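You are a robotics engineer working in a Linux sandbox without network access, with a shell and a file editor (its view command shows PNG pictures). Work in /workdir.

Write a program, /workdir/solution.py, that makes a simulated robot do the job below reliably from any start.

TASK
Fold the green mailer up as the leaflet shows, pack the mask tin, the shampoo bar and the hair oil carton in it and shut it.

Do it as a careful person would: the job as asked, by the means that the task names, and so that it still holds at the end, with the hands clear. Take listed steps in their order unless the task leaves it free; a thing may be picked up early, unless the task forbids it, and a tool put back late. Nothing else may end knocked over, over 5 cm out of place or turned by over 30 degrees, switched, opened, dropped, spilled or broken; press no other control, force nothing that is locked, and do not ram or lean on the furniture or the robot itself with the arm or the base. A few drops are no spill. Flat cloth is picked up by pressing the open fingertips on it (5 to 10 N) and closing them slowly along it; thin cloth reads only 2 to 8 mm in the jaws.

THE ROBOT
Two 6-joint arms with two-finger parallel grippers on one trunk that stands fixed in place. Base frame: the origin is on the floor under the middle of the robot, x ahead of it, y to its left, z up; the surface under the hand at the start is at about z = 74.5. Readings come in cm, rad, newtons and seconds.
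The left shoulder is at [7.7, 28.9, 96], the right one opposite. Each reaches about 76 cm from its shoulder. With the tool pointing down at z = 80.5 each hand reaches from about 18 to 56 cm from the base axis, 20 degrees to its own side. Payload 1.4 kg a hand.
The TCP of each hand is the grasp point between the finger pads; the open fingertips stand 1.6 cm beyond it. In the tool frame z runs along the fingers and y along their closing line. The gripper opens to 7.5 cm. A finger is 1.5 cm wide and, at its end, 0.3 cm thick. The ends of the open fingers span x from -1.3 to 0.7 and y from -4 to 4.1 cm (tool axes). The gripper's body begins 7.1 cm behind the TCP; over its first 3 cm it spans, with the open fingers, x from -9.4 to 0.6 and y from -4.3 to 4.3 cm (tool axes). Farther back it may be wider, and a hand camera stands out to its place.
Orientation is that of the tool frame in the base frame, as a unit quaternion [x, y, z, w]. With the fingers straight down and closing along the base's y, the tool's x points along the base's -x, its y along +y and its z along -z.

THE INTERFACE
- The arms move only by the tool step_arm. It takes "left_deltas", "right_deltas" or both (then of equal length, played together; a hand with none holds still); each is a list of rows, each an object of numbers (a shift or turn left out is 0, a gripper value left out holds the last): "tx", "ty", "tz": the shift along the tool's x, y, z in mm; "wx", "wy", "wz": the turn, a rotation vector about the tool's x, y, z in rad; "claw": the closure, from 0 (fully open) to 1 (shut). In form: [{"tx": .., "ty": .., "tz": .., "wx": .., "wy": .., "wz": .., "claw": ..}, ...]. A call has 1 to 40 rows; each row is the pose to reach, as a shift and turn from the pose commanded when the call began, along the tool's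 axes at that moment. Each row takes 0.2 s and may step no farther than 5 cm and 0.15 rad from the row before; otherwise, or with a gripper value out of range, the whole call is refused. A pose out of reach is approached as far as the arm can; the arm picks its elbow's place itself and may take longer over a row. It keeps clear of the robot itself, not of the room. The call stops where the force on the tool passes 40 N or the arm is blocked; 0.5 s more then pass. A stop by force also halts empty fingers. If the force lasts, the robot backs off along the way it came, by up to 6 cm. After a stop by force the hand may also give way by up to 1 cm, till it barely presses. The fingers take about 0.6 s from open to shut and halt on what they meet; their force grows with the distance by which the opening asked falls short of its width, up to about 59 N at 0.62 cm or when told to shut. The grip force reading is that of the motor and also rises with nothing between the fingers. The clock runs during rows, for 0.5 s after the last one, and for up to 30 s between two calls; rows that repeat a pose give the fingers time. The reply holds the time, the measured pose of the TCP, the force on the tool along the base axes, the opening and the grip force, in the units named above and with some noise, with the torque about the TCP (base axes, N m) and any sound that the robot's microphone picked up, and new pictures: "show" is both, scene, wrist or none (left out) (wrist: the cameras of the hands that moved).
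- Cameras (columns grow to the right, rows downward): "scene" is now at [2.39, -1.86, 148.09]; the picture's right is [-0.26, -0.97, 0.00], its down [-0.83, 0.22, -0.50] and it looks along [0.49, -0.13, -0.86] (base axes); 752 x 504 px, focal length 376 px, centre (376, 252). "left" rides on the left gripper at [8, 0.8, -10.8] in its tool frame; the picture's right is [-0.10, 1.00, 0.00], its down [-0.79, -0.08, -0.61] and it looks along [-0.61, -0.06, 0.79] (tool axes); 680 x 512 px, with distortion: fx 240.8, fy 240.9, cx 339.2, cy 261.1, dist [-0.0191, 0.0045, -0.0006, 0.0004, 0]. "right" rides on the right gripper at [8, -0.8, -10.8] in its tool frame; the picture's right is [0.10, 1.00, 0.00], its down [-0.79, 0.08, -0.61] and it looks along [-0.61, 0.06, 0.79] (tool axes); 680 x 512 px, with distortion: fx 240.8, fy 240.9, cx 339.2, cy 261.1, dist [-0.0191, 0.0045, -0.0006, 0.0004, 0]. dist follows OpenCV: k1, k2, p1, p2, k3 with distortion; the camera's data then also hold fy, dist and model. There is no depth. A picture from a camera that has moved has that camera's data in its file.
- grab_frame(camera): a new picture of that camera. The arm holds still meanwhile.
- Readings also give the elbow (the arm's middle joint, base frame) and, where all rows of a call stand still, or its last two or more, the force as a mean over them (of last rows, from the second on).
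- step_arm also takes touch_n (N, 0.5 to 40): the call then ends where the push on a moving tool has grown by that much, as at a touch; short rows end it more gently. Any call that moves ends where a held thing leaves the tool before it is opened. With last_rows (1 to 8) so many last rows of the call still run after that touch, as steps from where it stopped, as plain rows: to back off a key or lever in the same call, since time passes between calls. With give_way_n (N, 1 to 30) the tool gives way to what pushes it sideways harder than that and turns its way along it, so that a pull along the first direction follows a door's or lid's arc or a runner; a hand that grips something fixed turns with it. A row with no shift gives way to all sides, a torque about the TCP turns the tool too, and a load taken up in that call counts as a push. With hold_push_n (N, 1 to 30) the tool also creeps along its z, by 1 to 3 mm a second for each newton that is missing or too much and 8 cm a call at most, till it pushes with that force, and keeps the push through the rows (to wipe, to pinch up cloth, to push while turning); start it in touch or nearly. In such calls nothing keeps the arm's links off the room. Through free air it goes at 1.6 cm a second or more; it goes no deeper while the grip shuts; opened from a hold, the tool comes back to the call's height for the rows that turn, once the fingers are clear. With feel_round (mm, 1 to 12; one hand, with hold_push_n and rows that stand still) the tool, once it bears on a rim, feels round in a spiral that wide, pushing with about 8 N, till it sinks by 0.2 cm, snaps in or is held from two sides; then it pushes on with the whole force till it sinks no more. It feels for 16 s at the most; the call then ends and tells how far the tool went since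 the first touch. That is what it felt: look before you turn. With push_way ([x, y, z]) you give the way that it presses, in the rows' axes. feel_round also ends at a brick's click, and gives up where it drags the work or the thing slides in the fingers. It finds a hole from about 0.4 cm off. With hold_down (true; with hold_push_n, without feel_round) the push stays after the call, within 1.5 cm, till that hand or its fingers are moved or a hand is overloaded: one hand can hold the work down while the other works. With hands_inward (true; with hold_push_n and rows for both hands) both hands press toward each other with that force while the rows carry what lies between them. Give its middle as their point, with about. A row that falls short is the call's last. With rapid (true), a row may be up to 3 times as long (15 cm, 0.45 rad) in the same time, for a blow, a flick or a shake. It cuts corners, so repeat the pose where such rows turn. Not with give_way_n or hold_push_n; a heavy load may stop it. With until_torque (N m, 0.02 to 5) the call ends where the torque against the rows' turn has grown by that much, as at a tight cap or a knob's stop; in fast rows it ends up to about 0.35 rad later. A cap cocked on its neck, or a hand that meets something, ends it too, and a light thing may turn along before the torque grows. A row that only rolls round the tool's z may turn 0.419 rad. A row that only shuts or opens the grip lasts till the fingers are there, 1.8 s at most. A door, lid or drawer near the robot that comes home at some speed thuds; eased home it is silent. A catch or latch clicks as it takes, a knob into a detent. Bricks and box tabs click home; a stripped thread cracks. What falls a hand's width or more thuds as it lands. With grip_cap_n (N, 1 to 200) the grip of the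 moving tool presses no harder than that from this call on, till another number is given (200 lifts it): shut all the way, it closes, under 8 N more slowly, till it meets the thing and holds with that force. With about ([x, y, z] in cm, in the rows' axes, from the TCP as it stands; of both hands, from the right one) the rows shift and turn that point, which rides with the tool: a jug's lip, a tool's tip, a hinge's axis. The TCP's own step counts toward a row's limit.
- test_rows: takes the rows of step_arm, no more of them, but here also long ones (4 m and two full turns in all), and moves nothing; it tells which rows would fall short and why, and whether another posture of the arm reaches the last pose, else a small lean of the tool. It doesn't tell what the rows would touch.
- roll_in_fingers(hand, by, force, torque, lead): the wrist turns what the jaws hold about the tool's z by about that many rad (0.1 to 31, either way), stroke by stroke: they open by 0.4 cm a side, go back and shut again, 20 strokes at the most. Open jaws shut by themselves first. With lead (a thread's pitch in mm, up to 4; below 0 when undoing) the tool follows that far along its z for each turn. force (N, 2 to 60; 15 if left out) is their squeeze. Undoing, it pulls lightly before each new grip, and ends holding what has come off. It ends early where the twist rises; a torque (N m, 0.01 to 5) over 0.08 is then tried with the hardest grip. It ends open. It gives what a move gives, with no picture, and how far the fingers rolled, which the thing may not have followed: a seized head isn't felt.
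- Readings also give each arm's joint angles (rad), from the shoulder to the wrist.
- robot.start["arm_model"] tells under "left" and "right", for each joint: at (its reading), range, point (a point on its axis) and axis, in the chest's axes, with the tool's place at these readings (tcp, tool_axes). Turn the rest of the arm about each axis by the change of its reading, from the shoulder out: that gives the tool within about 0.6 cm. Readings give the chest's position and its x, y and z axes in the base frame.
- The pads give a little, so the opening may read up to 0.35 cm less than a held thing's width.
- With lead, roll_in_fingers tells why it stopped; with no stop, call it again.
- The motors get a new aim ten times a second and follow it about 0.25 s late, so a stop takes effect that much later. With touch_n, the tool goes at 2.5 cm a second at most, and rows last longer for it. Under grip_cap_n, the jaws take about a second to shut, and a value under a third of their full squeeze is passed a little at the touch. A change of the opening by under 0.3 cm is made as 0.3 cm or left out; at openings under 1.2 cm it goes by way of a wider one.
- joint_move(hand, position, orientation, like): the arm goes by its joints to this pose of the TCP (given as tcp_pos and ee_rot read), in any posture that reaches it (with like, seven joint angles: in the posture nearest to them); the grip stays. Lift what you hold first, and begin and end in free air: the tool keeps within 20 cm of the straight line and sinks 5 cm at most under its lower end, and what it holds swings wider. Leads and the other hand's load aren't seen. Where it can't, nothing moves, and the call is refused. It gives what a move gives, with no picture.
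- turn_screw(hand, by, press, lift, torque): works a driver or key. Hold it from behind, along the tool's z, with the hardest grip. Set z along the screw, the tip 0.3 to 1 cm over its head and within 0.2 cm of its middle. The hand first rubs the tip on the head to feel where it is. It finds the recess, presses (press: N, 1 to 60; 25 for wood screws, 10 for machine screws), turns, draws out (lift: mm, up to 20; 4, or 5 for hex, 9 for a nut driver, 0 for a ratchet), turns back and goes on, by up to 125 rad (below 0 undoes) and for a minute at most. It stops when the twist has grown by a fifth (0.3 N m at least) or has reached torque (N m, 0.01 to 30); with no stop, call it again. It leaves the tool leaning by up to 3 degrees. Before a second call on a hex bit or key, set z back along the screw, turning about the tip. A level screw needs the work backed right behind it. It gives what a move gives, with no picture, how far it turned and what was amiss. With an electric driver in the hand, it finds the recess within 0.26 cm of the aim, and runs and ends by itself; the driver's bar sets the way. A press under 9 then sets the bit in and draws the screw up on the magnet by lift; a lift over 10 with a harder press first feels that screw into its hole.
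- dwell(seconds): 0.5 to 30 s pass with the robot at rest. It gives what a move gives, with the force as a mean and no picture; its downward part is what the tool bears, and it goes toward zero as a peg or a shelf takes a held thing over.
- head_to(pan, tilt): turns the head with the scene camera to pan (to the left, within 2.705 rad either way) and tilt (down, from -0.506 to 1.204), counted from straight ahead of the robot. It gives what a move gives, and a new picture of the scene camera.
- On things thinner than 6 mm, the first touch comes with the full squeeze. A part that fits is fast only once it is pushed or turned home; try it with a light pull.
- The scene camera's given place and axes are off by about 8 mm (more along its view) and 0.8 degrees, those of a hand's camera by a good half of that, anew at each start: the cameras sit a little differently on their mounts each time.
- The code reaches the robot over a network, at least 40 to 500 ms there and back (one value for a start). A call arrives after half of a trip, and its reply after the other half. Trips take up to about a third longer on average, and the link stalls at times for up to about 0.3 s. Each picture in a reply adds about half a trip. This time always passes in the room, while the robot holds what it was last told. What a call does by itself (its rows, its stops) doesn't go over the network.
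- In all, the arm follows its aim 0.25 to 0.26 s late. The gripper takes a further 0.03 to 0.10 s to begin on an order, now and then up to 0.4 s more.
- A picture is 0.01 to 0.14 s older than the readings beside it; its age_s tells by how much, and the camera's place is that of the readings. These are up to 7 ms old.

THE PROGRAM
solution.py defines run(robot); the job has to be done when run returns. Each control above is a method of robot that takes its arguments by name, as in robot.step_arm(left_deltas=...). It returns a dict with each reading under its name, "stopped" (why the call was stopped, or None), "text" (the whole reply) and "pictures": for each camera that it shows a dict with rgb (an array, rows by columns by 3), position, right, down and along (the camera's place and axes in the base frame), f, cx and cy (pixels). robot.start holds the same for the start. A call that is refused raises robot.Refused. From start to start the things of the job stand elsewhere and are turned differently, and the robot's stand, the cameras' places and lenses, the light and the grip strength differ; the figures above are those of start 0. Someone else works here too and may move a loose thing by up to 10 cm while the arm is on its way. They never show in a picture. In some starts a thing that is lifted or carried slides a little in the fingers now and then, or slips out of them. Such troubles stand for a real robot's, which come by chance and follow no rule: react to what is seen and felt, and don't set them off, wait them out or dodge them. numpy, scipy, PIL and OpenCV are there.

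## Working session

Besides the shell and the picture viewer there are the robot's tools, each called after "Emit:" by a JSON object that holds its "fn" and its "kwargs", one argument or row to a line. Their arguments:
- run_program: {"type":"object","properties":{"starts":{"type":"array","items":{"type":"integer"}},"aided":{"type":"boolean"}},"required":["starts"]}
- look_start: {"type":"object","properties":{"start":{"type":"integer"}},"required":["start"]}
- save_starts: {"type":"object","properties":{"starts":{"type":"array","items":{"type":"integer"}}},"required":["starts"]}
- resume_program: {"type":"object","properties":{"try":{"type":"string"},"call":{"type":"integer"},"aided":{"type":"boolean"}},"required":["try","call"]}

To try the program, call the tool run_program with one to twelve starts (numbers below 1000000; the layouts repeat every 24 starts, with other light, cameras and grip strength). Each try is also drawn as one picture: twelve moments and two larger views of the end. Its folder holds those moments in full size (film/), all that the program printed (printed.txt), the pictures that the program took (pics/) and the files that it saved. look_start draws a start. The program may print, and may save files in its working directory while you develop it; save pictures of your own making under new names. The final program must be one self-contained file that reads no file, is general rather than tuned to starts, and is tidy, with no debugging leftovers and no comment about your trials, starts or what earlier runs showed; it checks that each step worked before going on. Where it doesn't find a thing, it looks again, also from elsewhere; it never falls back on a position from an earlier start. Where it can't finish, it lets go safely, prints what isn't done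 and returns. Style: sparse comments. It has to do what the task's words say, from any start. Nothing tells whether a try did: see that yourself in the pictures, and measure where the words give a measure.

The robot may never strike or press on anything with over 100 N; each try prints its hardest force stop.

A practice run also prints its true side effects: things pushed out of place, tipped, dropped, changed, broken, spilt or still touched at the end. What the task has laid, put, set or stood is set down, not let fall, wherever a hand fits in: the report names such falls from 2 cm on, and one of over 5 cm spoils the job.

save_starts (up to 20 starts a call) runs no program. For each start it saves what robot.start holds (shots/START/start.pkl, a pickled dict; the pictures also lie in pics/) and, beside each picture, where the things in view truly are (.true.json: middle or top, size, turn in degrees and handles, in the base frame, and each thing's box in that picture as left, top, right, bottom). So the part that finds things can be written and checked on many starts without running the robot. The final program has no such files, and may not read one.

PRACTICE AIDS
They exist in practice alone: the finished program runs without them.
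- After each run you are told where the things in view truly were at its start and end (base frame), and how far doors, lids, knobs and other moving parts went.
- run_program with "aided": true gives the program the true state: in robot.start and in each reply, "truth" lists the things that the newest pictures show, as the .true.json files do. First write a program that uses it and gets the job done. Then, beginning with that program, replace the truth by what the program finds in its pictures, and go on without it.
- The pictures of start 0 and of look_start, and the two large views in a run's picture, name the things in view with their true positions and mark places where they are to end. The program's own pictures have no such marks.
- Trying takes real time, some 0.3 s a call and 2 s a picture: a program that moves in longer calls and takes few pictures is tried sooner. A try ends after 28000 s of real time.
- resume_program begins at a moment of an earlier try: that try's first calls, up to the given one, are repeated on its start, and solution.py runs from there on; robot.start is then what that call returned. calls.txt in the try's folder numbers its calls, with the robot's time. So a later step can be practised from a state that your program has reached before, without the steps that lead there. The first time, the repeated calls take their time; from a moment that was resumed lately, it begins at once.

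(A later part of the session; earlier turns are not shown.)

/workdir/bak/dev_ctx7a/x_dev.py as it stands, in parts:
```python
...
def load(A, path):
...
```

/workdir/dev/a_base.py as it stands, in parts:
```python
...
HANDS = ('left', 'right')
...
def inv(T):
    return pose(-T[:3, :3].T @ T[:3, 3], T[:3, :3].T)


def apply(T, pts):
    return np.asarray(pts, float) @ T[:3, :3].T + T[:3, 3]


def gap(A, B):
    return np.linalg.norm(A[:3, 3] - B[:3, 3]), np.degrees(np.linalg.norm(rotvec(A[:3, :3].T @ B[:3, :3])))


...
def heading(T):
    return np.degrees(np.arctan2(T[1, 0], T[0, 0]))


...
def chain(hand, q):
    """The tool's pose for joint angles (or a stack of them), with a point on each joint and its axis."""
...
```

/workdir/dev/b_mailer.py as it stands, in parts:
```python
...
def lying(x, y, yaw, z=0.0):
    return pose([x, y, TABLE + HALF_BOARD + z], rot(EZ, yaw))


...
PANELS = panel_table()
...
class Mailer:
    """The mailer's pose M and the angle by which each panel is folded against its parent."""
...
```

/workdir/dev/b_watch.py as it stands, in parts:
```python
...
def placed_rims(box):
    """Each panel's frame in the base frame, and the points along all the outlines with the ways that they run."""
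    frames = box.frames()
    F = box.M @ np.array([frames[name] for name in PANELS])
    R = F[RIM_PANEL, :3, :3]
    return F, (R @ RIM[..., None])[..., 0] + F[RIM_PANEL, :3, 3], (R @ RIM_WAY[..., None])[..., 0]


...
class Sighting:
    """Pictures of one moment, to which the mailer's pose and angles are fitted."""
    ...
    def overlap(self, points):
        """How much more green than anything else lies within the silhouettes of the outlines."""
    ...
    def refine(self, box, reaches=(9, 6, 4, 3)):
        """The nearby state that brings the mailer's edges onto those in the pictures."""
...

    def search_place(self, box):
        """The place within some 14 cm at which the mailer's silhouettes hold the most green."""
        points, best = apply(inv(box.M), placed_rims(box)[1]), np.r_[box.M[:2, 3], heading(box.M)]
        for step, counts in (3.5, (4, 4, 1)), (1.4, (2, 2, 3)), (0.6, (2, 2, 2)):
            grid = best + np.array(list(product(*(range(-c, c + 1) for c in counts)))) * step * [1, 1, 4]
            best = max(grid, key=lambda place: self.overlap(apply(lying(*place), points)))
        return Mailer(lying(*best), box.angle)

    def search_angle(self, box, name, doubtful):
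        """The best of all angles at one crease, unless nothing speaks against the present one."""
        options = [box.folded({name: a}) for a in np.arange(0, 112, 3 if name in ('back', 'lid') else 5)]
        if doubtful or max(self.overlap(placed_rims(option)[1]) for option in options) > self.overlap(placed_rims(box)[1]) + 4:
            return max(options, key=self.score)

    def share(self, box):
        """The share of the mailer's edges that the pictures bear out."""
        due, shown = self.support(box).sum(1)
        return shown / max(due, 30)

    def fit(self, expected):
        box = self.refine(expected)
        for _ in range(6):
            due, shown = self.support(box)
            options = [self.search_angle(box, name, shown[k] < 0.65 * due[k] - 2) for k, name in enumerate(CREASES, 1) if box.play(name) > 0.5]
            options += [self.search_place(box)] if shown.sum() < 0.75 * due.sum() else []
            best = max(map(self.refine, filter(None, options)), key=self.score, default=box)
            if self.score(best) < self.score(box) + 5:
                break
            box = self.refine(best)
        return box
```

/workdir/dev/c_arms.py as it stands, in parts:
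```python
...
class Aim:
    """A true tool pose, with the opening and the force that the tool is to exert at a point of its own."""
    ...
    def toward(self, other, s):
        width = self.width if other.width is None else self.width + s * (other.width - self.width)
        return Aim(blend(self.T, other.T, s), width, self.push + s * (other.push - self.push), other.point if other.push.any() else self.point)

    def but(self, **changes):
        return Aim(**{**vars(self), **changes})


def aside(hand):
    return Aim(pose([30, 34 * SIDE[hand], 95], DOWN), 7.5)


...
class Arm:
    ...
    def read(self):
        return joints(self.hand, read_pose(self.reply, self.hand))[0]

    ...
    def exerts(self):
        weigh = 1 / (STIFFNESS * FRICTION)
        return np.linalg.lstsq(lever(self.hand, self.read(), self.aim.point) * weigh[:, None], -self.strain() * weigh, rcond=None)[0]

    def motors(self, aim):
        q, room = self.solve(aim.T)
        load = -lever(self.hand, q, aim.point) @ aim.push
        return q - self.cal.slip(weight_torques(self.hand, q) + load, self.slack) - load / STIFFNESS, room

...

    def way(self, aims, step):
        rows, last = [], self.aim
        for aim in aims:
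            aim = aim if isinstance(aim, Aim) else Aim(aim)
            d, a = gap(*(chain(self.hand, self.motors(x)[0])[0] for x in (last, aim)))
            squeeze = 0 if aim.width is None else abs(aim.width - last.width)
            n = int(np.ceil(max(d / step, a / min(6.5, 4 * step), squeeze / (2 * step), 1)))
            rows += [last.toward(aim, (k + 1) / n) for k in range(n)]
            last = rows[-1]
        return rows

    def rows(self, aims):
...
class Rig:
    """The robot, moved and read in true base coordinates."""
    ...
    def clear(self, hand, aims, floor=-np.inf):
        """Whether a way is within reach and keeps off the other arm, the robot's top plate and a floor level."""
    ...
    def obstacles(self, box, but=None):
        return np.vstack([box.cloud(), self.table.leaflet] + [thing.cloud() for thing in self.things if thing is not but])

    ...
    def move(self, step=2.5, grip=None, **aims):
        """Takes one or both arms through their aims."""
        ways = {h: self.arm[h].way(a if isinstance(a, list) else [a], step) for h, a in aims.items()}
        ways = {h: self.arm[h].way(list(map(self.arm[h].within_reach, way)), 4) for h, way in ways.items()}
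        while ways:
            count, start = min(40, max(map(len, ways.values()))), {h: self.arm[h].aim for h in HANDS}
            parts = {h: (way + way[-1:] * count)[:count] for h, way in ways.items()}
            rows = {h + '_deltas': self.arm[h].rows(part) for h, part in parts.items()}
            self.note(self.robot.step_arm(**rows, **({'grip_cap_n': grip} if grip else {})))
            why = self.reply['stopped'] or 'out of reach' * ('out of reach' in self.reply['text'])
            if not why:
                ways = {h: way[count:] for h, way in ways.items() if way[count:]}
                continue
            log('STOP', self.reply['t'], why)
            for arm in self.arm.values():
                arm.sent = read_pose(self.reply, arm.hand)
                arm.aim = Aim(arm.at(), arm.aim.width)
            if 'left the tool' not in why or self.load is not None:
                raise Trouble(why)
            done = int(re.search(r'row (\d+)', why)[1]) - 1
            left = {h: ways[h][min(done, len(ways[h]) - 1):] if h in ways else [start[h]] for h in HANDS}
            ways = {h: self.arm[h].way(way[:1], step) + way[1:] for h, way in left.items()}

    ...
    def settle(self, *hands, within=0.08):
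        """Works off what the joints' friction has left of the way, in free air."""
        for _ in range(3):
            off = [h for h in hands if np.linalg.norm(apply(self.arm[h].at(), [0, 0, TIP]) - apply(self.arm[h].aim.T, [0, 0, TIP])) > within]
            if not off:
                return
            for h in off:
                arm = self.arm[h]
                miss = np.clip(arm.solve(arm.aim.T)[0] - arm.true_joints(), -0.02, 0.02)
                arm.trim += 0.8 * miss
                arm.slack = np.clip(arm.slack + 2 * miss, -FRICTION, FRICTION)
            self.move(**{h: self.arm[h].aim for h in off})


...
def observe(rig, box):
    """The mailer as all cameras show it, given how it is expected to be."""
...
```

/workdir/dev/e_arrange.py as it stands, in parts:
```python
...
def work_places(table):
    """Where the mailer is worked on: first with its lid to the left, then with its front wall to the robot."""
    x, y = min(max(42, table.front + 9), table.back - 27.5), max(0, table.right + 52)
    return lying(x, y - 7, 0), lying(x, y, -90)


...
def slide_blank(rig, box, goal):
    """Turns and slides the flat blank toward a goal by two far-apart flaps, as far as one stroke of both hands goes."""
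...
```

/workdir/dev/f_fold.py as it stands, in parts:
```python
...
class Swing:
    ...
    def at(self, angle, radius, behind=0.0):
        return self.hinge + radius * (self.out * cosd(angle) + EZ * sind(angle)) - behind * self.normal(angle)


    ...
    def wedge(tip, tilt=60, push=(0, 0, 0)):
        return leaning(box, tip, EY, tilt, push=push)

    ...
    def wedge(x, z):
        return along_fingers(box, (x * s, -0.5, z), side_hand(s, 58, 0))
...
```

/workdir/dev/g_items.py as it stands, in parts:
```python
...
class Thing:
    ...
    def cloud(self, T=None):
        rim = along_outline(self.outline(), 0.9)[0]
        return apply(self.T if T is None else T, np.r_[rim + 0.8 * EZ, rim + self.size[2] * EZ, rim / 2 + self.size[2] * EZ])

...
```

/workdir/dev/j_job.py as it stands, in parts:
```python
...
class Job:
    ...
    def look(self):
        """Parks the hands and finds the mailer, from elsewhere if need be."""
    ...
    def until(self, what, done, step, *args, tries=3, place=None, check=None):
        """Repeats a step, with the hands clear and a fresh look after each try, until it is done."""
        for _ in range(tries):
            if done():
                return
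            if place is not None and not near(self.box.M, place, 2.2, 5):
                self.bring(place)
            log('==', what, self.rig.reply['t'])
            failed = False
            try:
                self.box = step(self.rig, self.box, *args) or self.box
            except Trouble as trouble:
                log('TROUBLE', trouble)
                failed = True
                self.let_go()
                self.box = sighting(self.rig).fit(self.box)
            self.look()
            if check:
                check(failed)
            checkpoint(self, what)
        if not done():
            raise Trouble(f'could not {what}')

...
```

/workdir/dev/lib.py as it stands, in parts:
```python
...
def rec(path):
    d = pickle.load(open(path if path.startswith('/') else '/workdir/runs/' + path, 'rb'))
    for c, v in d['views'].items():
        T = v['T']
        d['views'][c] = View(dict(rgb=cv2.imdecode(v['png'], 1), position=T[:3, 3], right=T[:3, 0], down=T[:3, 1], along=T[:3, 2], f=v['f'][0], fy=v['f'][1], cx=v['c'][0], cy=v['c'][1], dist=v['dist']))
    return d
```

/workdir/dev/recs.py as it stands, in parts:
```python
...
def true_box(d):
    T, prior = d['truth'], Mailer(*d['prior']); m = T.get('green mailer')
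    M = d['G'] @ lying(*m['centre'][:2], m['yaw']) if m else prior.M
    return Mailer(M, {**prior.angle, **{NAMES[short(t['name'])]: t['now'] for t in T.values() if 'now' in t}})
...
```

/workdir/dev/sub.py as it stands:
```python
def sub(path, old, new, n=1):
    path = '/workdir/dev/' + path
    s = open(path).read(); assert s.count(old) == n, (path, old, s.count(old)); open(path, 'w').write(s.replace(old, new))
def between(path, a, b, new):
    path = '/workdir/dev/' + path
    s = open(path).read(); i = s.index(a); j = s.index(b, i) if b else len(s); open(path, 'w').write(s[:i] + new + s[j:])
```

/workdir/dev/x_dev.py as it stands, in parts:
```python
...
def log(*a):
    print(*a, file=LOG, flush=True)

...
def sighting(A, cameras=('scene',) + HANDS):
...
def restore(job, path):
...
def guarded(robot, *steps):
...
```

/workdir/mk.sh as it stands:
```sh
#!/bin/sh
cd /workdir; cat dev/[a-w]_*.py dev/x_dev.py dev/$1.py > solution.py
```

```bash
cd /workdir && cat > dev/e2.py <<'EOF'


def exp(job):
    restore(job, '069_start14/cp_153')
    rig = job.rig
    move = rig.move
    def slow(step=2.5, grip=None, **aims):
        if step != 0.7:
            return move(step, grip, **aims)
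        ways = {h: rig.arm[h].way(a, step) for h, a in aims.items()}
        n = max(map(len, ways.values()))
        log('rows', {h: len(w) for h, w in ways.items()})
        for k in range(0, n, 4):
            try:
                move(step, grip, **{h: (w + w[-1:] * n)[k:k + 4] for h, w in ways.items()})
            finally:
                r = rig.reply
                for h in HANDS:
                    a = rig.arm[h]
                    log(k, h[0], apply(a.aim.T, a.aim.point).round(1), 'read', np.round(r[h + '_wrist_force']), 'ex', a.exerts().round(0), 'q', a.read().round(2), 'err', (apply(a.at(), a.aim.point) - apply(a.aim.T, a.aim.point)).round(1))
    rig.move = slow
    job.box = slide_blank(rig, job.box, work_places(rig.table)[0])
    rig.move = move
    job.look()

def run(robot):
    guarded(robot, exp)
EOF
./mk.sh e2
```

```text
(no output)
```

Emit:
{"fn": "resume_program", "kwargs": {
  "try": "069_start14",
  "call": 153,
  "aided": true
}}

```text
start 14: the program ran to its end; ended at 288 s after 25 calls; force stops 0; side effects: none; picture: runs/070_start14/film.png
truly, at the start (base frame, cm): green mailer middle [36.2, -9.0, 74.6], turned -83.0 degrees; mask tin middle [54.5, -31.1, 75.7], turned -11.0 degrees; green mailer inside top [36.6, -9.0, 74.8], turned -83.0 degrees; shampoo bar middle [37.8, 22.1, 75.5], turned -149.0 degrees; hair oil carton middle [46.7, 16.9, 75.6], turned 153.0 degrees; green mailer left wall top middle [34.3, 7.3, 74.6], turned to 0.0 degrees (shut 90.0, open 0.0); green mailer left inner wall middle [33.8, 10.7, 74.6], turned to 0.0 degrees (shut 90.0, open 0.0); green mailer left outer wall middle [34.7, 3.9, 74.6], turned to -0.0 degrees (shut 90.0, open 0.0); green mailer front wall middle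 [27.5, -10.1, 74.6], turned to 0.0 degrees (shut 90.0, open 0.0); green mailer left front ear middle [26.2, 1.9, 74.6], turned to -0.0 degrees (shut 90.0, open 0.0); green mailer right front ear middle [29.0, -22.0, 74.6], turned to -0.0 degrees (shut 90.0, open 0.0); green mailer right outer wall middle [37.7, -21.9, 74.6], turned to -0.0 degrees (shut 90.0, open 0.0); green mailer left back ear middle [43.4, 3.9, 74.6], turned to 0.0 degrees (shut 90.0, open 0.0); green mailer right wall top middle [38.1, -25.4, 74.6], turned to 0.0 degrees (shut 90.0, open 0.0); green mailer back wall middle [44.9, -8.0, 74.6], turned to -0.0 degrees (shut 90.0, open 0.0); green mailer right back ear middle [46.2, -19.9, 74.6], turned to 0.0 degrees (shut 90.0, open 0.0)
truly, at the end (base frame, cm): green mailer middle [42.0, -4.5, 74.7], turned -26.0 degrees; mask tin middle [48.7, -42.2, 75.7], turned -29.0 degrees; green mailer inside top [42.2, -4.1, 74.8], turned -26.0 degrees; shampoo bar middle [49.9, 43.1, 75.5], turned -75.0 degrees; hair oil carton middle [61.5, 23.5, 75.6], turned 82.0 degrees; green mailer left lid wing middle [39.8, 16.0, 74.7], turned to 0.0 degrees (shut 90.0, open 0.0); green mailer front wall middle [38.1, -12.4, 74.7], turned to 0.1 degrees (shut 90.0, open 0.0); green mailer left back ear middle [35.1, 8.6, 74.7], turned to 0.1 degrees (shut 90.0, open 0.0); green mailer right front ear middle [48.9, -17.6, 74.7], turned to 0.0 degrees (shut 90.0, open 0.0); green mailer left front ear middle [27.4, -7.0, 74.7], turned to 0.0 degrees (shut 90.0, open 0.0); green mailer tuck flap middle [53.4, 18.6, 74.7], turned to 0.1 degrees (shut 90.0, open 0.0); green mailer lid middle [49.7, 11.1, 74.7], turned to -0.0 degrees (shut 90.0, open 0.0); green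 mailer left inner wall middle [24.1, 4.3, 74.7], turned to 0.0 degrees (shut 90.0, open 0.0); green mailer left wall top middle [27.2, 2.8, 74.7], turned to 0.0 degrees (shut 90.0, open 0.0); green mailer left outer wall middle [30.3, 1.3, 74.7], turned to 0.0 degrees (shut 90.0, open 0.0); green mailer right outer wall middle [53.6, -10.3, 74.7], turned to 0.0 degrees (shut 90.0, open 0.0)
truly, parts that move: green mailer left wall top turns from 90 (shut) to 0 (open) degrees: 0 at the start, 0 to 0 on the way, 0 at the end; green mailer left inner wall turns from 90 (shut) to 0 (open) degrees: 0 at the start, 0 to 0 on the way, 0 at the end; green mailer left outer wall turns from 90 (shut) to 0 (open) degrees: -0 at the start, -0 to -0 on the way, 0 at the end; green mailer front wall turns from 90 (shut) to 0 (open) degrees: 0 at the start, 0 to 0.1 on the way, 0.1 at the end; green mailer left front ear turns from 90 (shut) to 0 (open) degrees: -0 at the start, -0 to -0 on the way, 0 at the end; green mailer right front ear turns from 90 (shut) to 0 (open) degrees: -0 at the start, -0 to -0 on the way, 0 at the end; green mailer right outer wall turns from 90 (shut) to 0 (open) degrees: -0 at the start, -0 to -0 on the way, 0 at the end; green mailer left back ear turns from 90 (shut) to 0 (open) degrees: 0 at the start, 0 to 0.1 on the way, 0.1 at the end
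```

```bash
cd /workdir && cat runs/070_start14/log.txt | cut -c1-170
```

```text
rows {'left': 46, 'right': 51}
0 l [52.2  3.4 74.8] read [ 2. -1.  4.] ex [ 1. -0. -3.] q [ 0.52  1.    1.2   0.53  1.58 -0.02] err [-0.2 -0.1  0.2]
0 r [ 38.3 -29.2  74.8] read [-2.  0.  6.] ex [ 0. -0. -5.] q [0.07 0.6  1.96 0.51 1.6  0.02] err [-0.1  0.1 -0.1]
4 l [52.2  3.4 74.8] read [-4.  1.  8.] ex [ 0. -0. -7.] q [ 0.52  1.    1.2   0.53  1.58 -0.03] err [-0.2 -0.2  0.2]
4 r [ 40.  -28.8  74.8] read [-6. -1.  6.] ex [ 3.  0. -6.] q [0.07 0.65 1.89 0.59 1.59 0.01] err [-1.8 -0.3 -0. ]
8 l [51.1  4.8 74.8] read [ 1. -1.  5.] ex [-2.  2. -6.] q [ 0.51  0.99  1.23  0.54  1.58 -0.02] err [ 0.7 -0.6  0.2]
8 r [ 41.6 -28.5  74.8] read [ 0. -1.  4.] ex [ 3.  1. -6.] q [0.08 0.7  1.79 0.61 1.6  0.01] err [-0.9 -0.4 -0. ]
12 l [49.7  6.4 74.8] read [ 6. -4.  3.] ex [-2.  2. -5.] q [ 0.49  0.95  1.28  0.59  1.58 -0.03] err [ 0.4 -0.1  0.2]
12 r [ 44.2 -27.6  74.8] read [-5. -2.  5.] ex [ 3.  1. -6.] q [0.1  0.78 1.63 0.66 1.6  0.01] err [-0.  -0.3 -0.1]
16 l [47.4  8.4 74.8] read [ 8. -6.  5.] ex [-2.  2. -5.] q [ 0.48  0.93  1.32  0.66  1.58 -0.04] err [ 0.6 -0.3  0.2]
16 r [ 46.7 -26.3  74.8] read [-2. -1.  6.] ex [ 3.  1. -7.] q [0.12 0.83 1.53 0.68 1.6  0.  ] err [-0.2 -0.2 -0. ]
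20 l [45.  10.  74.8] read [ 3. -2.  5.] ex [-2.  1. -6.] q [ 0.47  0.91  1.36  0.75  1.58 -0.04] err [ 0.1 -0.1  0. ]
20 r [ 49.2 -24.8  74.8] read [ 2. -0.  7.] ex [ 3.  2. -7.] q [0.15 0.86 1.47 0.66 1.6  0.01] err [-0.5 -0.2 -0. ]
24 l [42.4 11.2 74.8] read [-4.  2.  6.] ex [-2.  1. -5.] q [ 0.48  0.88  1.43  0.77  1.58 -0.04] err [ 0.2 -0.4 -0. ]
24 r [ 51.5 -23.1  74.8] read [-4. -2.  5.] ex [ 3.  2. -7.] q [0.19 0.88 1.42 0.62 1.6  0.  ] err [-0.7 -0.2 -0. ]
28 l [39.8 11.9 74.8] read [ 5. -2.  6.] ex [-2.  1. -6.] q [ 0.49  0.83  1.53  0.76  1.58 -0.04] err [ 0.4 -0.3 -0. ]
28 r [ 53.7 -21.   74.8] read [ 3. -0.  6.] ex [ 3.  2. -8.] q [0.22 0.9  1.37 0.57 1.6  0.  ] err [-0.8 -0.4  0.1]
32 l [37.2 12.3 74.8] read [ 3. -1.  4.] ex [-3.  1. -6.] q [ 0.51  0.75  1.69  0.68  1.58 -0.04] err [ 0.7 -0.3 -0. ]
32 r [ 55.6 -18.7  74.8] read [-4. -3.  6.] ex [ 3.  3. -8.] q [0.26 0.92 1.34 0.52 1.61 0.  ] err [-0.9 -0.6  0.1]
36 l [34.8 12.2 74.8] read [3. 1. 4.] ex [-4. -0. -4.] q [ 0.54  0.69  1.81  0.6   1.59 -0.05] err [ 1.1 -0.1 -0.3]
36 r [ 57.3 -16.2  74.8] read [-5. -4.  6.] ex [ 3.  3. -8.] q [0.3  0.96 1.29 0.46 1.61 0.  ] err [-0.5 -0.6  0.1]
40 l [33.  11.9 74.8] read [5. 0. 3.] ex [-3. -0. -3.] q [ 0.58  0.65  1.88  0.54  1.61 -0.05] err [ 1.7 -0.3 -0.3]
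40 r [ 58.6 -13.7  74.8] read [-5. -3.  7.] ex [ 3.  3. -8.] q [0.33 0.98 1.25 0.41 1.61 0.  ] err [-0.4 -0.6  0.1]
44 l [33.  11.9 74.8] read [ 0. -0.  2.] ex [-2.  0. -3.] q [ 0.58  0.65  1.89  0.55  1.6  -0.05] err [ 1.5 -0.4 -0.3]
44 r [ 59.7 -11.4  74.8] read [2. 0. 6.] ex [ 3.  3. -8.] q [ 0.37  1.01  1.21  0.36  1.62 -0.  ] err [-0.1 -0.4  0.2]
48 l [33.  11.9 74.8] read [2. 0. 1.] ex [-1.  0. -3.] q [ 0.58  0.65  1.89  0.55  1.6  -0.05] err [ 1.4 -0.4 -0.3]
48 r [ 59.7 -11.4  74.8] read [-2. -1.  8.] ex [ 1.  1. -7.] q [ 0.37  1.01  1.22  0.35  1.62 -0.  ] err [ 0.  -0.4  0.2]
   dragged l err [ 1.4 -0.4 -0.3] F [-1.  0. -3.] w 0.0 
   dragged r err [ 0.  -0.4  0.2] F [ 1.  1. -7.] w 0.0 
      obs13 q0.98 [41.6 -5.4] -26
FINISHED 287.1
```

```bash
cd /workdir
python3 - <<'EOF'
exec(open('dev/sub.py').read())
sub('c_arms.py', """    def way(self, aims, step):
        rows, last = [], self.aim
        for aim in aims:
            aim = aim if isinstance(aim, Aim) else Aim(aim)
            d, a = gap(*(chain(self.hand, self.motors(x)[0])[0] for x in (last, aim)))
            squeeze = 0 if aim.width is None else abs(aim.width - last.width)
            n = int(np.ceil(max(d / step, a / min(6.5, 4 * step), squeeze / (2 * step), 1)))
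            rows += [last.toward(aim, (k + 1) / n) for k in range(n)]
            last = rows[-1]
        return rows
""", """    def legs(self, aims, step):
        \"\"\"How many rows it takes to each of the aims from the one before.\"\"\"
        counts, last = [], self.aim
        for aim in aims:
            d, a = gap(*(chain(self.hand, self.motors(x)[0])[0] for x in (last, aim)))
            squeeze = 0 if aim.width is None else abs(aim.width - last.width)
            counts.append(int(np.ceil(max(d / step, a / min(6.5, 4 * step), squeeze / (2 * step), 1))))
            last = last.toward(aim, 1)
        return counts

    def way(self, aims, step, counts=None):
        rows = [self.aim]
        for aim, n in zip(aims, self.legs(aims, step) if counts is None else counts):
            rows += [rows[-1].toward(aim, (k + 1) / n) for k in range(n)]
        return rows[1:]
""")
sub('c_arms.py', """        \"\"\"Takes one or both arms through their aims.\"\"\"
        ways = {h: self.arm[h].way(a if isinstance(a, list) else [a], step) for h, a in aims.items()}
        ways = {h: self.arm[h].way(list(map(self.arm[h].within_reach, way)), 4) for h, way in ways.items()}
""", """        \"\"\"Takes one arm through its aims, or both in step.\"\"\"
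        counts = np.max([self.arm[h].legs(way, step) for h, way in aims.items()], axis=0)
        ways = {h: list(map(self.arm[h].within_reach, self.arm[h].way(way, step, counts))) for h, way in aims.items()}
        ways = {h: self.arm[h].way(way, 4) for h, way in ways.items()}
""")
sub('c_arms.py', "self.move(**{h: self.arm[h].aim for h in off})", "self.move(**{h: [self.arm[h].aim] for h in off})")
sub('c_arms.py', "[thing.cloud() for thing in self.things if thing is not but]", "[thing.cloud() for thing in self.things if thing is not but and thing.T is not None]")
EOF
grep -n "\.move(\|\.clear(\|\.way(" dev/[a-w]_*.py; cat dev/sub.py; for s in 8 11; do python3 - <<EOF
import json,glob
d={}
for f in glob.glob('shots/$s/pics/*.true.json'):
    j=json.load(open(f)); d.update({t['name']: t for t in (j if isinstance(j, list) else j['things'])})
print($s, {k:(v['centre'],v['yaw']) for k,v in d.items() if k in ('green mailer','mask tin','shampoo bar','hair oil carton')})
EOF
ls runs/069_start$s/pics | tail -5; done
```

```text
dev/c_arms.py:161:        for row in arm.way(aims, 4):
dev/c_arms.py:246:        ways = {h: list(map(self.arm[h].within_reach, self.arm[h].way(way, step, counts))) for h, way in aims.items()}
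dev/c_arms.py:247:        ways = {h: self.arm[h].way(way, 4) for h, way in ways.items()}
dev/c_arms.py:265:            ways = {h: self.arm[h].way(way[:1], step) + way[1:] for h, way in left.items()}
dev/c_arms.py:268:        self.move(step, grip, **{hand: list(aims)})
dev/c_arms.py:273:        for aim in arm.way(aims, step):
dev/c_arms.py:293:            self.move(**{h: [self.arm[h].aim] for h in off})
dev/d_calib.py:69:        if seen.mean() > 0.4 and arm.room(Aim(T)) > 0.1 and gap(T, arm.aim.T)[1] > 25 and rig.clear(hand, [T], floor=TABLE + 4.5):
dev/e_arrange.py:61:    rig.move(2, **each(lambda track: [(track[0] + 0.8 * EZ,)]))
dev/e_arrange.py:62:    rig.move(0.7, **each(lambda track: [(track[0],), (track[0], down)]
dev/e_arrange.py:65:    rig.move(1.5, **each(lambda track: [(track[-1],), (track[-1] + 5 * EZ,)]))
dev/f_fold.py:285:    rig.move(1, **{hand: wedge(24.5, 0.5), holder: hold.but(T=tipped @ hold.T, push=(0, 0, 0))})
dev/f_fold.py:330:    rig.move(1.2, **{end_hand(e): [on_side(box, e, 2.6), on_side(box, e, 2.6, 9)] for e in (1, -1)})
dev/j_job.py:17:        rig.move(4, **{hand: aside(hand) for hand in HANDS})
def sub(path, old, new, n=1):
    path = '/workdir/dev/' + path
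    s = open(path).read(); assert s.count(old) == n, (path, old, s.count(old)); open(path, 'w').write(s.replace(old, new))
def between(path, a, b, new):
    path = '/workdir/dev/' + path
    s = open(path).read(); i = s.index(a); j = s.index(b, i) if b else len(s); open(path, 'w').write(s[:i] + new + s[j:])
8 {'green mailer': ([54.2, -6.8, 74.6], 72.0), 'mask tin': ([46.7, -46.4, 75.7], 126.0), 'shampoo bar': ([56.2, 29.4, 75.5], -74.0), 'hair oil carton': ([47.8, 19.3, 75.6], -76.0)}
081_scene.png
082_left.json
082_left.png
083_right.json
083_right.png
11 {'green mailer': ([46.6, -21.2, 74.6], -40.0), 'mask tin': ([59.0, -44.6, 75.7], 49.0), 'shampoo bar': ([31.6, 24.3, 75.5], 74.0), 'hair oil carton': ([60.7, 15.9, 75.6], -109.0)}
080_scene.png
081_left.json
081_left.png
082_right.json
082_right.png
```

```bash
cd /workdir && python3 - <<'EOF'
import cv2,numpy as np,glob
rows=[]
for s in (8,11):
    f=sorted(glob.glob(f'runs/069_start{s}/pics/*.png'))[-3:]
    rows.append(np.hstack([cv2.resize(cv2.imread(x),(480,340)) for x in f]))
cv2.imwrite('tmp/m.png',np.vstack(rows))
EOF
```

```text
(no output)
```

View /workdir/tmp/m.png

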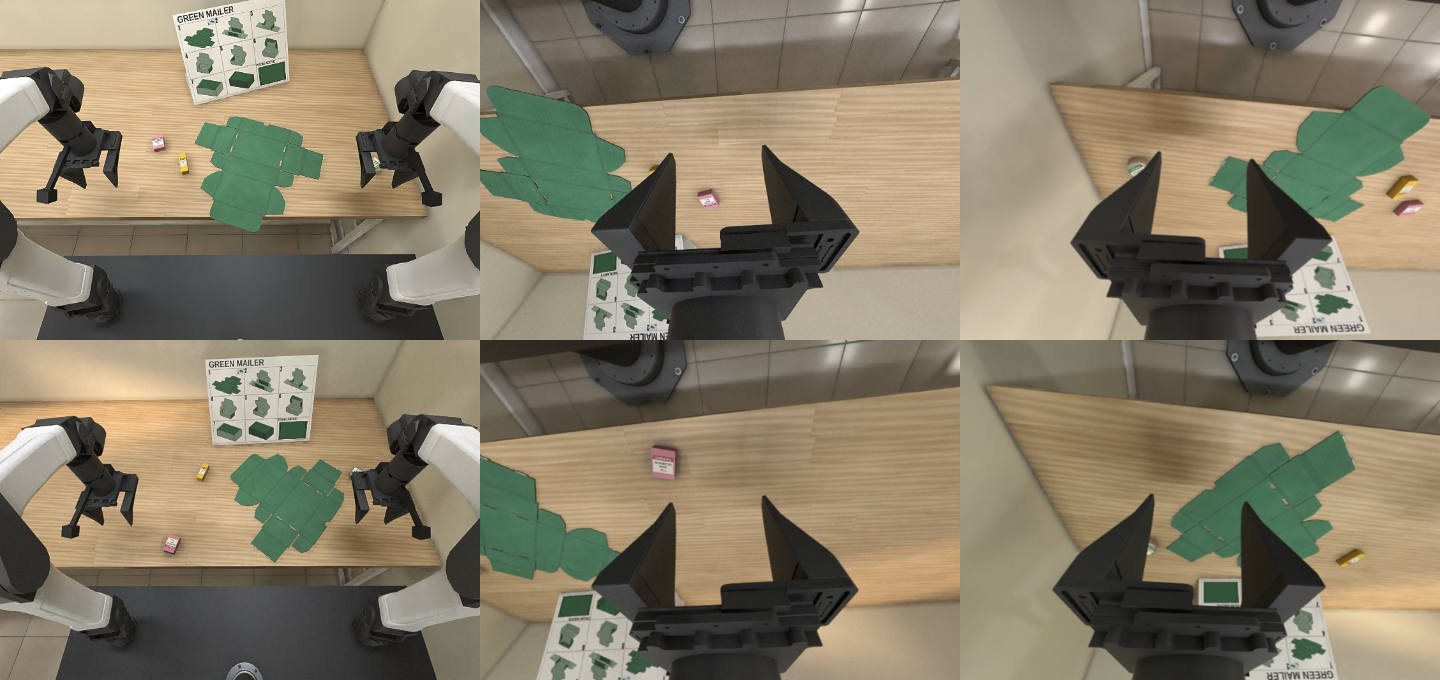

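```bash
cd /workdir && python3 - <<'EOF'
exec(open('dev/sub.py').read())
sub('d_calib.py', "rig.clear(hand, [T], floor", "rig.clear(hand, [Aim(T)], floor")
sub('f_fold.py', "rig.move(1, **{hand: wedge(24.5, 0.5), holder: hold.but(T=tipped @ hold.T, push=(0, 0, 0))})", "rig.move(1, **{hand: [wedge(24.5, 0.5)], holder: [hold.but(T=tipped @ hold.T, push=(0, 0, 0))]})")
sub('j_job.py', "{hand: aside(hand) for hand in HANDS}", "{hand: [aside(hand)] for hand in HANDS}")
between('b_watch.py', "    def search_place(self, box):", "    def search_angle", '''    def search_place(self, box, turns):
        """The place within some 14 cm, and so many steps of turn, at which the mailer's silhouettes hold the most green."""
        points, best = apply(inv(box.M), placed_rims(box)[1]), np.r_[box.M[:2, 3], heading(box.M)]
        for step, counts in (3.5, (4, 4, turns)), (1.4, (2, 2, 3)), (0.6, (2, 2, 2)):
            grid = best + np.array(list(product(*(range(-c, c + 1) for c in counts)))) * step * [1, 1, 4]
            best = max(grid, key=lambda place: self.overlap(apply(lying(*place), points)))
        return Mailer(lying(*best), box.angle)

''')
sub('b_watch.py', """        box = self.refine(expected)
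        for _ in range(6):""", """        box = self.refine(expected)
        if self.share(box) < 0.45:
            box = max([box] + [self.refine(self.search_place(expected, turns)) for turns in (1, 13)], key=self.score)
        for _ in range(6):""")
sub('b_watch.py', "[self.search_place(box)] if", "[self.search_place(box, 1)] if")
sub('j_job.py', """                self.box = sighting(self.rig).fit(self.box)
""", """                with suppress(Moved):
                    self.box = observe(self.rig, self.box)
""")
EOF
cat tmp/v4.py | head -50; cat > tmp/v6.py <<'EOF'
exec(open('/workdir/dev/recs.py').read())
import time
for f in ['069_start14/rec_013.pkl', '069_start17/rec_013.pkl']:
    d = rec(f); t0 = time.time()
    s = Sighting(list(d['views'].values()), d['arms'])
    b = s.fit(Mailer(*d['prior'])); tb = true_box(d)
    print(f, gap(b.M, tb.M), s.share(b), max(abs(b.angle[n] - tb.angle[n]) for n in PANELS), time.time() - t0)
EOF
python3 tmp/v6.py
```

```text
exec(open('/workdir/dev/recs.py').read())
import time, os
cv2.setNumThreads(1)
mode, run = sys.argv[1:3]
D = [(f, d) for f in sorted(glob.glob(f'/workdir/runs/{run}/rec_*.pkl')) for d in [rec(f)] if d['tag'] == 'observe']
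rng = np.random.default_rng(1); ok = 0
for k, (f, d) in enumerate(D[:-1]):
    b = true_box(d); t0 = time.time()
    if mode == 'next':
        nx = true_box(D[k + 1][1]); 
        if max(abs(nx.angle[n] - b.angle[n]) for n in CREASES) < 5: continue
        prior = Mailer(b.M, nx.angle)
    else:
        a = rng.uniform(0, 360); r = rng.uniform(2, 10)
        prior = Mailer(lying(b.M[0, 3] + r * cosd(a), b.M[1, 3] + r * sind(a), heading(b.M) + rng.uniform(-20, 20)), Mailer(*d['prior']).angle)
    S = Sighting(list(d['views'].values()), d['arms']); box = S.fit(prior); q = S.share(box)
    seen = [NAMES[short(t['name'])] for t in d['truth'].values() if 'now' in t]
    e = {SHORT[n]: (round(box.angle[n]), round(b.angle[n])) for n in seen if abs(box.angle[n] - b.angle[n]) > 4}
    if not e and gap(box.M, b.M)[0] < 0.3: ok += 1; continue
    print(f[-7:-4], f'{time.time() - t0:.1f}s q{q:.2f}', apply(inv(b.M), box.M[:3, 3])[:2].round(1), round(wrap(heading(box.M) - heading(b.M)), 1), ' '.join(f'{k}{v[0]}/{v[1]}' for k, v in e.items()))
print(mode, 'ok', ok)
069_start14/rec_013.pkl (np.float64(0.08289903665080645), np.float64(0.06728120412594743)) 0.984339457569787 0.33244628454487674 5.4021055698394775
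069_start17/rec_013.pkl (np.float64(0.06242216700389728), np.float64(0.5356954696788991)) 0.9926181193584532 0.4136288884558025 5.366678237915039
```

```bash
cd /workdir && grep -n -B8 -A6 "^STOP" runs/069_start13/log.txt | grep -A14 -B10 "40 N" | cut -c1-200; echo; grep -n -B6 -A6 "blocked" runs/069_start22/log.txt | cut -c1-200; for s in 4 6 7 10 13 18 21 22; do echo $s $(grep -c TROUBLE runs/069_start$s/log.txt) $(grep -c "^STOP" runs/069_start$s/log.txt); grep TROUBLE runs/069_start$s/log.txt | cut -c1-130; done
```

```text
75-      obs21 q0.94 [41.7 -0.1] -91 FW=60 RFE=91 RBE=86
76-   cp 292
77-== roll a side wall in 720.1
78-      obs22 q0.93 [41.8  0.1] -90 BW=88 LBE=87
79-   ears r err [-0.  -0.2 -0.1] F [-0.  0. -0.] w 0.23 
80-      obs23 q0.92 [41.6  0.2] -90 FW=87
81-      obs24 q0.95 [41.7 -0.2] -90 RBE=92 LBE=80/90 LOW=90 LWT=9 LIW=10
82-   upper l err [0.3 0.1 0.1] F [-2. -0.  0.] w 3.45 
83:STOP 814.2 stopped in row 6 (right hand): the force on the tool passed its limit at 40 N (the readings are from after the stop); the commanded pose is now the measured one
84-TROUBLE stopped in row 6 (right hand): the force on the tool passed its limit at 40 N (the readings are from after the stop); the commanded pose is now the measured one
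85-      obs25 q0.87 [42.2 -0.1] -92 FW=83 BW=83 RFE=88 RBE=86 LFE=85/90 LBE=82/90 LWT=113/78 LIW=69/101
86-      obs26 q0.94 [42.3 -0.3] -92 LFE=84/90 LBE=77 LWT=111/78 LIW=69/101
87-   cp 344
88-== roll a side wall in 848.9
89-      obs27 q0.72 [42.8  0.3] -93 FW=77/83 BW=88/83 LFE=88 LBE=79/90 LWT=114/79 LIW=0/102
--
134-      obs43 q0.93 [42.2  0.3] -92
135-   inside mask tin 0.95 [0.3 1.8]
136-   inside shampoo bar 0.99 [ 0.3 -1.7]
137-   inside hair oil carton 0.57 [-0.8  2.5]
138-      things tin [42.5  4.9] e[-0.1 -0. ] bar [42.3 -4.6] e[-0.3 -0. ] carton [42.5  0.4] e[0.1 0.2]
139-   cp 516
140-== fold a wing of the lid in 1229.8
141-      obs44 q0.93 [41.8  0.3] -92 FW=89

42-== bring the mailer to its place 270.1
43-   dragged l err [ 1. -0. -0.] F [-1. -0. -5.] w 0.0 
44-   dragged r err [-0.1 -0.  -0.1] F [ 0.  0. -6.] w 0.0 
45-      obs12 q0.99 [42.2 -6.9] -2
46-   cp 167
47-== lift the front wall 295.7
48:STOP 318.9 stopped in row 9 (right hand): the arm was blocked; the commanded pose is now the measured one
49:TROUBLE stopped in row 9 (right hand): the arm was blocked; the commanded pose is now the measured one
50-      obs13 q0.99 [42.1 -6.7] -2
51-      obs14 q0.99 [42.1 -6.8] -2
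52-   cp 187
53-== lift the front wall 335.0
54-   flick r err [ 0.2 -0.2 -0.1] F [-0. 14. -0.] w 1.61 
55-   raise r err [ 0.2 -0.  -0.5] F [-1.  3.  3.] w 2.54 
4 0 0
6 0 1
7 1 1
TROUBLE the hair oil carton has been moved
10 2 4
TROUBLE stopped in row 2 (left hand): the held thing left the tool; the commanded pose is now the measured one
TROUBLE stopped in row 2 (right hand): the held thing left the tool; the commanded pose is now the measured one
13 1 2
TROUBLE stopped in row 6 (right hand): the force on the tool passed its limit at 40 N (the readings are from after the stop); the 
18 0 1
21 0 0
22 3 3
TROUBLE stopped in row 9 (right hand): the arm was blocked; the commanded pose is now the measured one
TROUBLE the mask tin has been moved
TROUBLE stopped in row 5 (right hand): the held thing left the tool; the commanded pose is now the measured one
```

```bash
cd /workdir && sed -n 77,112p runs/069_start13/log.txt | cut -c1-200; awk '$2>795 && $2<830' runs/069_start13/calls.txt; awk '$2>295 && $2<325' runs/069_start22/calls.txt
```

```text
== roll a side wall in 720.1
      obs22 q0.93 [41.8  0.1] -90 BW=88 LBE=87
   ears r err [-0.  -0.2 -0.1] F [-0.  0. -0.] w 0.23 
      obs23 q0.92 [41.6  0.2] -90 FW=87
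      obs24 q0.95 [41.7 -0.2] -90 RBE=92 LBE=80/90 LOW=90 LWT=9 LIW=10
   upper l err [0.3 0.1 0.1] F [-2. -0.  0.] w 3.45 
STOP 814.2 stopped in row 6 (right hand): the force on the tool passed its limit at 40 N (the readings are from after the stop); the commanded pose is now the measured one
TROUBLE stopped in row 6 (right hand): the force on the tool passed its limit at 40 N (the readings are from after the stop); the commanded pose is now the measured one
      obs25 q0.87 [42.2 -0.1] -92 FW=83 BW=83 RFE=88 RBE=86 LFE=85/90 LBE=82/90 LWT=113/78 LIW=69/101
      obs26 q0.94 [42.3 -0.3] -92 LFE=84/90 LBE=77 LWT=111/78 LIW=69/101
   cp 344
== roll a side wall in 848.9
      obs27 q0.72 [42.8  0.3] -93 FW=77/83 BW=88/83 LFE=88 LBE=79/90 LWT=114/79 LIW=0/102
   ears r err [-0.4  0.5  0.1] F [ 0. -1.  0.] w 0.29 
      obs28 q0.62 [42.6  0.3] -93 FW=77/83 RFE=93/90 LWT=118/78 LIW=0/101
      obs29 q0.94 [42.1  0.3] -93 FW=84 BW=83 RFE=90 RBE=91 LFE=83/90 LWT=117/78 LIW=15/101
      obs30 q0.90 [42.  0.] -93 RBE=96/90 LFE=82/90 LBE=75 LWT=103/78 LIW=76/101
   upper l err [-1.  -0.7 -1. ] F [-0.  0.  2.] w 3.39 
EXTRA 956.7 heard click, click
   12 l err [ 0.1 -0.1  0.1] F [ -0.   1. -12.] w 1.28 
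      obs31 q0.95 [41.9  0.1] -93 FW=87 BW=87 RBE=87 LFE=90 LBE=90 LWT=90 LIW=90
   cp 396
== roll a side wall in 979.6
      obs32 q0.91 [42.   0.2] -93
      obs33 q0.88 [41.9  0.5] -92 RBE=80/90 ROW=91 RWT=11 RIW=11
   upper r err [-0.4 -0.4  0.1] F [ 1.  1. -0.] w 3.39 
EXTRA 1028.3 heard click, click
   12 r err [-0.1 -0.6  0. ] F [ -1.   4. -14.] w 1.28 
      obs34 q0.94 [42.2  0.4] -92 RBE=90 RWT=90 RIW=90
   cp 425
== pack the mask tin 1047.7
   seen mask tin [ 0.2 -0. ] 0
   taken r err [-0.2 -0.1 -0.2] F [-0.  0.  1.] w 5.37 
   over r err [ 0.1 -0.3 -0.1] F [-1. -0.  1.] w 5.37 
      held off [ 0.1 -0.   0.1] tilt 0
   down r err [-0.6 -0.2 -0.2] F [ 0.  0. -2.] w 5.37 
325 798.8 s step_arm
326 800.0 s step_arm
327 800.2 s grab_frame
328 800.6 s grab_frame
329 801.0 s grab_frame
330 808.4 s step_arm
331 812.3 s step_arm
332 814.2 s step_arm
333 815.2 s step_arm
334 816.6 s step_arm
335 818.9 s step_arm
336 821.1 s step_arm
337 821.3 s grab_frame
338 821.7 s grab_frame
339 822.1 s grab_frame
164 295.7 s step_arm
165 295.8 s grab_frame
166 296.0 s grab_frame
167 296.2 s grab_frame
168 301.4 s step_arm
169 301.5 s grab_frame
170 305.7 s step_arm
171 306.7 s step_arm
172 310.5 s step_arm
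173 311.7 s step_arm
174 315.9 s step_arm
175 318.9 s step_arm
176 320.3 s step_arm
177 321.6 s step_arm
178 323.8 s step_arm
```

```bash
cd /workdir && grep -h "VISION FAIL" runs/069_start*/log.txt | head; grep -h "inside" runs/069_start*/log.txt | awk '$0 ~ / 0\.[0-6]/ || $0 ~ / -/' | grep -E " (0\.[0-6][0-9]?|-[0-9.]+) \[" | head -20; grep -n "log(\|report(\|truth(\|held(\|checkpoint(\|close_look" dev/[a-w]_*.py | cut -c1-150; python3 -m black --version; python3 -m yapf --version; python3 -m autopep8 --version; python3 -m pyflakes --version; python3 --version; ls runs/069_start13 | head -3; grep -il "hardest" runs/069_start13/*.txt
```

```text
   inside hair oil carton 0.57 [-0.8  2.5]
dev/b_view.py:46:        return cv2.GaussianBlur(np.dstack([self.tint, self.green, np.log(self.rgb[..., :2].astype(np.float32) + 10)]), (0, 0), 0.6)
dev/b_view.py:51:        L = np.log(cv2.GaussianBlur(self.rgb.astype(np.float32), (0, 0), 0.6) + 6)
dev/c_arms.py:257:            log('STOP', self.reply['t'], why)
dev/d_calib.py:105:    log('calibration', M[:2, 3], heading(M), round(miss, 2), [len(v) for v in sightings.values()])
dev/e_arrange.py:64:    for hand in tracks: report(rig, hand, 'dragged')
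dev/f_fold.py:56:        report(rig, 'right', 'flick', box.M)
dev/f_fold.py:61:    report(rig, 'right', 'raise', box.M)
dev/f_fold.py:93:    report(rig, 'left', 'back', box.M); truth(rig, 'over')
dev/f_fold.py:212:    report(rig, hand, 'ear', box.M); truth(rig, 'over', hand)
dev/f_fold.py:259:    report(rig, holder, 'ears', box.M)
dev/f_fold.py:292:    report(rig, hand, 'upper', box.M); truth(rig, 'upper', hand)
dev/f_fold.py:307:        report(rig, hand, force, box.M); truth(rig, 'lock', hand)
dev/g_items.py:146:    seen = locate(thing, [close_look(rig, hand, thing)], before[:2, 3], 12, before[2, 3])
dev/g_items.py:150:    log('   seen', thing.name, thing.T[:2, 3] - before[:2, 3], round(gap(thing.T, before)[1]))
dev/g_items.py:166:    report(rig, hand, 'taken')
dev/g_items.py:177:    report(rig, hand, 'over'); held(rig, hand, thing, G)
dev/g_items.py:181:    report(rig, hand, 'down')
dev/g_items.py:200:    log('   inside', thing.name, round(sure, 2), T[:2, 3] - thing.T[:2, 3])
dev/g_items.py:235:                log('aside', thing.name, way[1], way[2], spot[:2, 3])
dev/h_lid.py:22:    report(rig, hand, 'wing', box.M); truth(rig, 'held')
dev/h_lid.py:42:    report(rig, 'right', 'tuck', box.M); truth(rig, 'over')
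dev/h_lid.py:75:    report(rig, hand, 'lid', box.M); truth(rig, 'lid')
dev/h_lid.py:77:    report(rig, hand, 'lid', box.M); truth(rig, 'lid')
dev/j_job.py:68:                log('LOST', trouble)
dev/j_job.py:78:            log('==', what, self.rig.reply['t'])
dev/j_job.py:83:                log('TROUBLE', trouble)
dev/j_job.py:91:            checkpoint(self, what)
Python 3.13.15
calls.txt
cp_125.pkl
cp_139.pkl
python3.13: No module named black
python3.13: No module named yapf
python3.13: No module named autopep8
python3.13: No module named pyflakes
```

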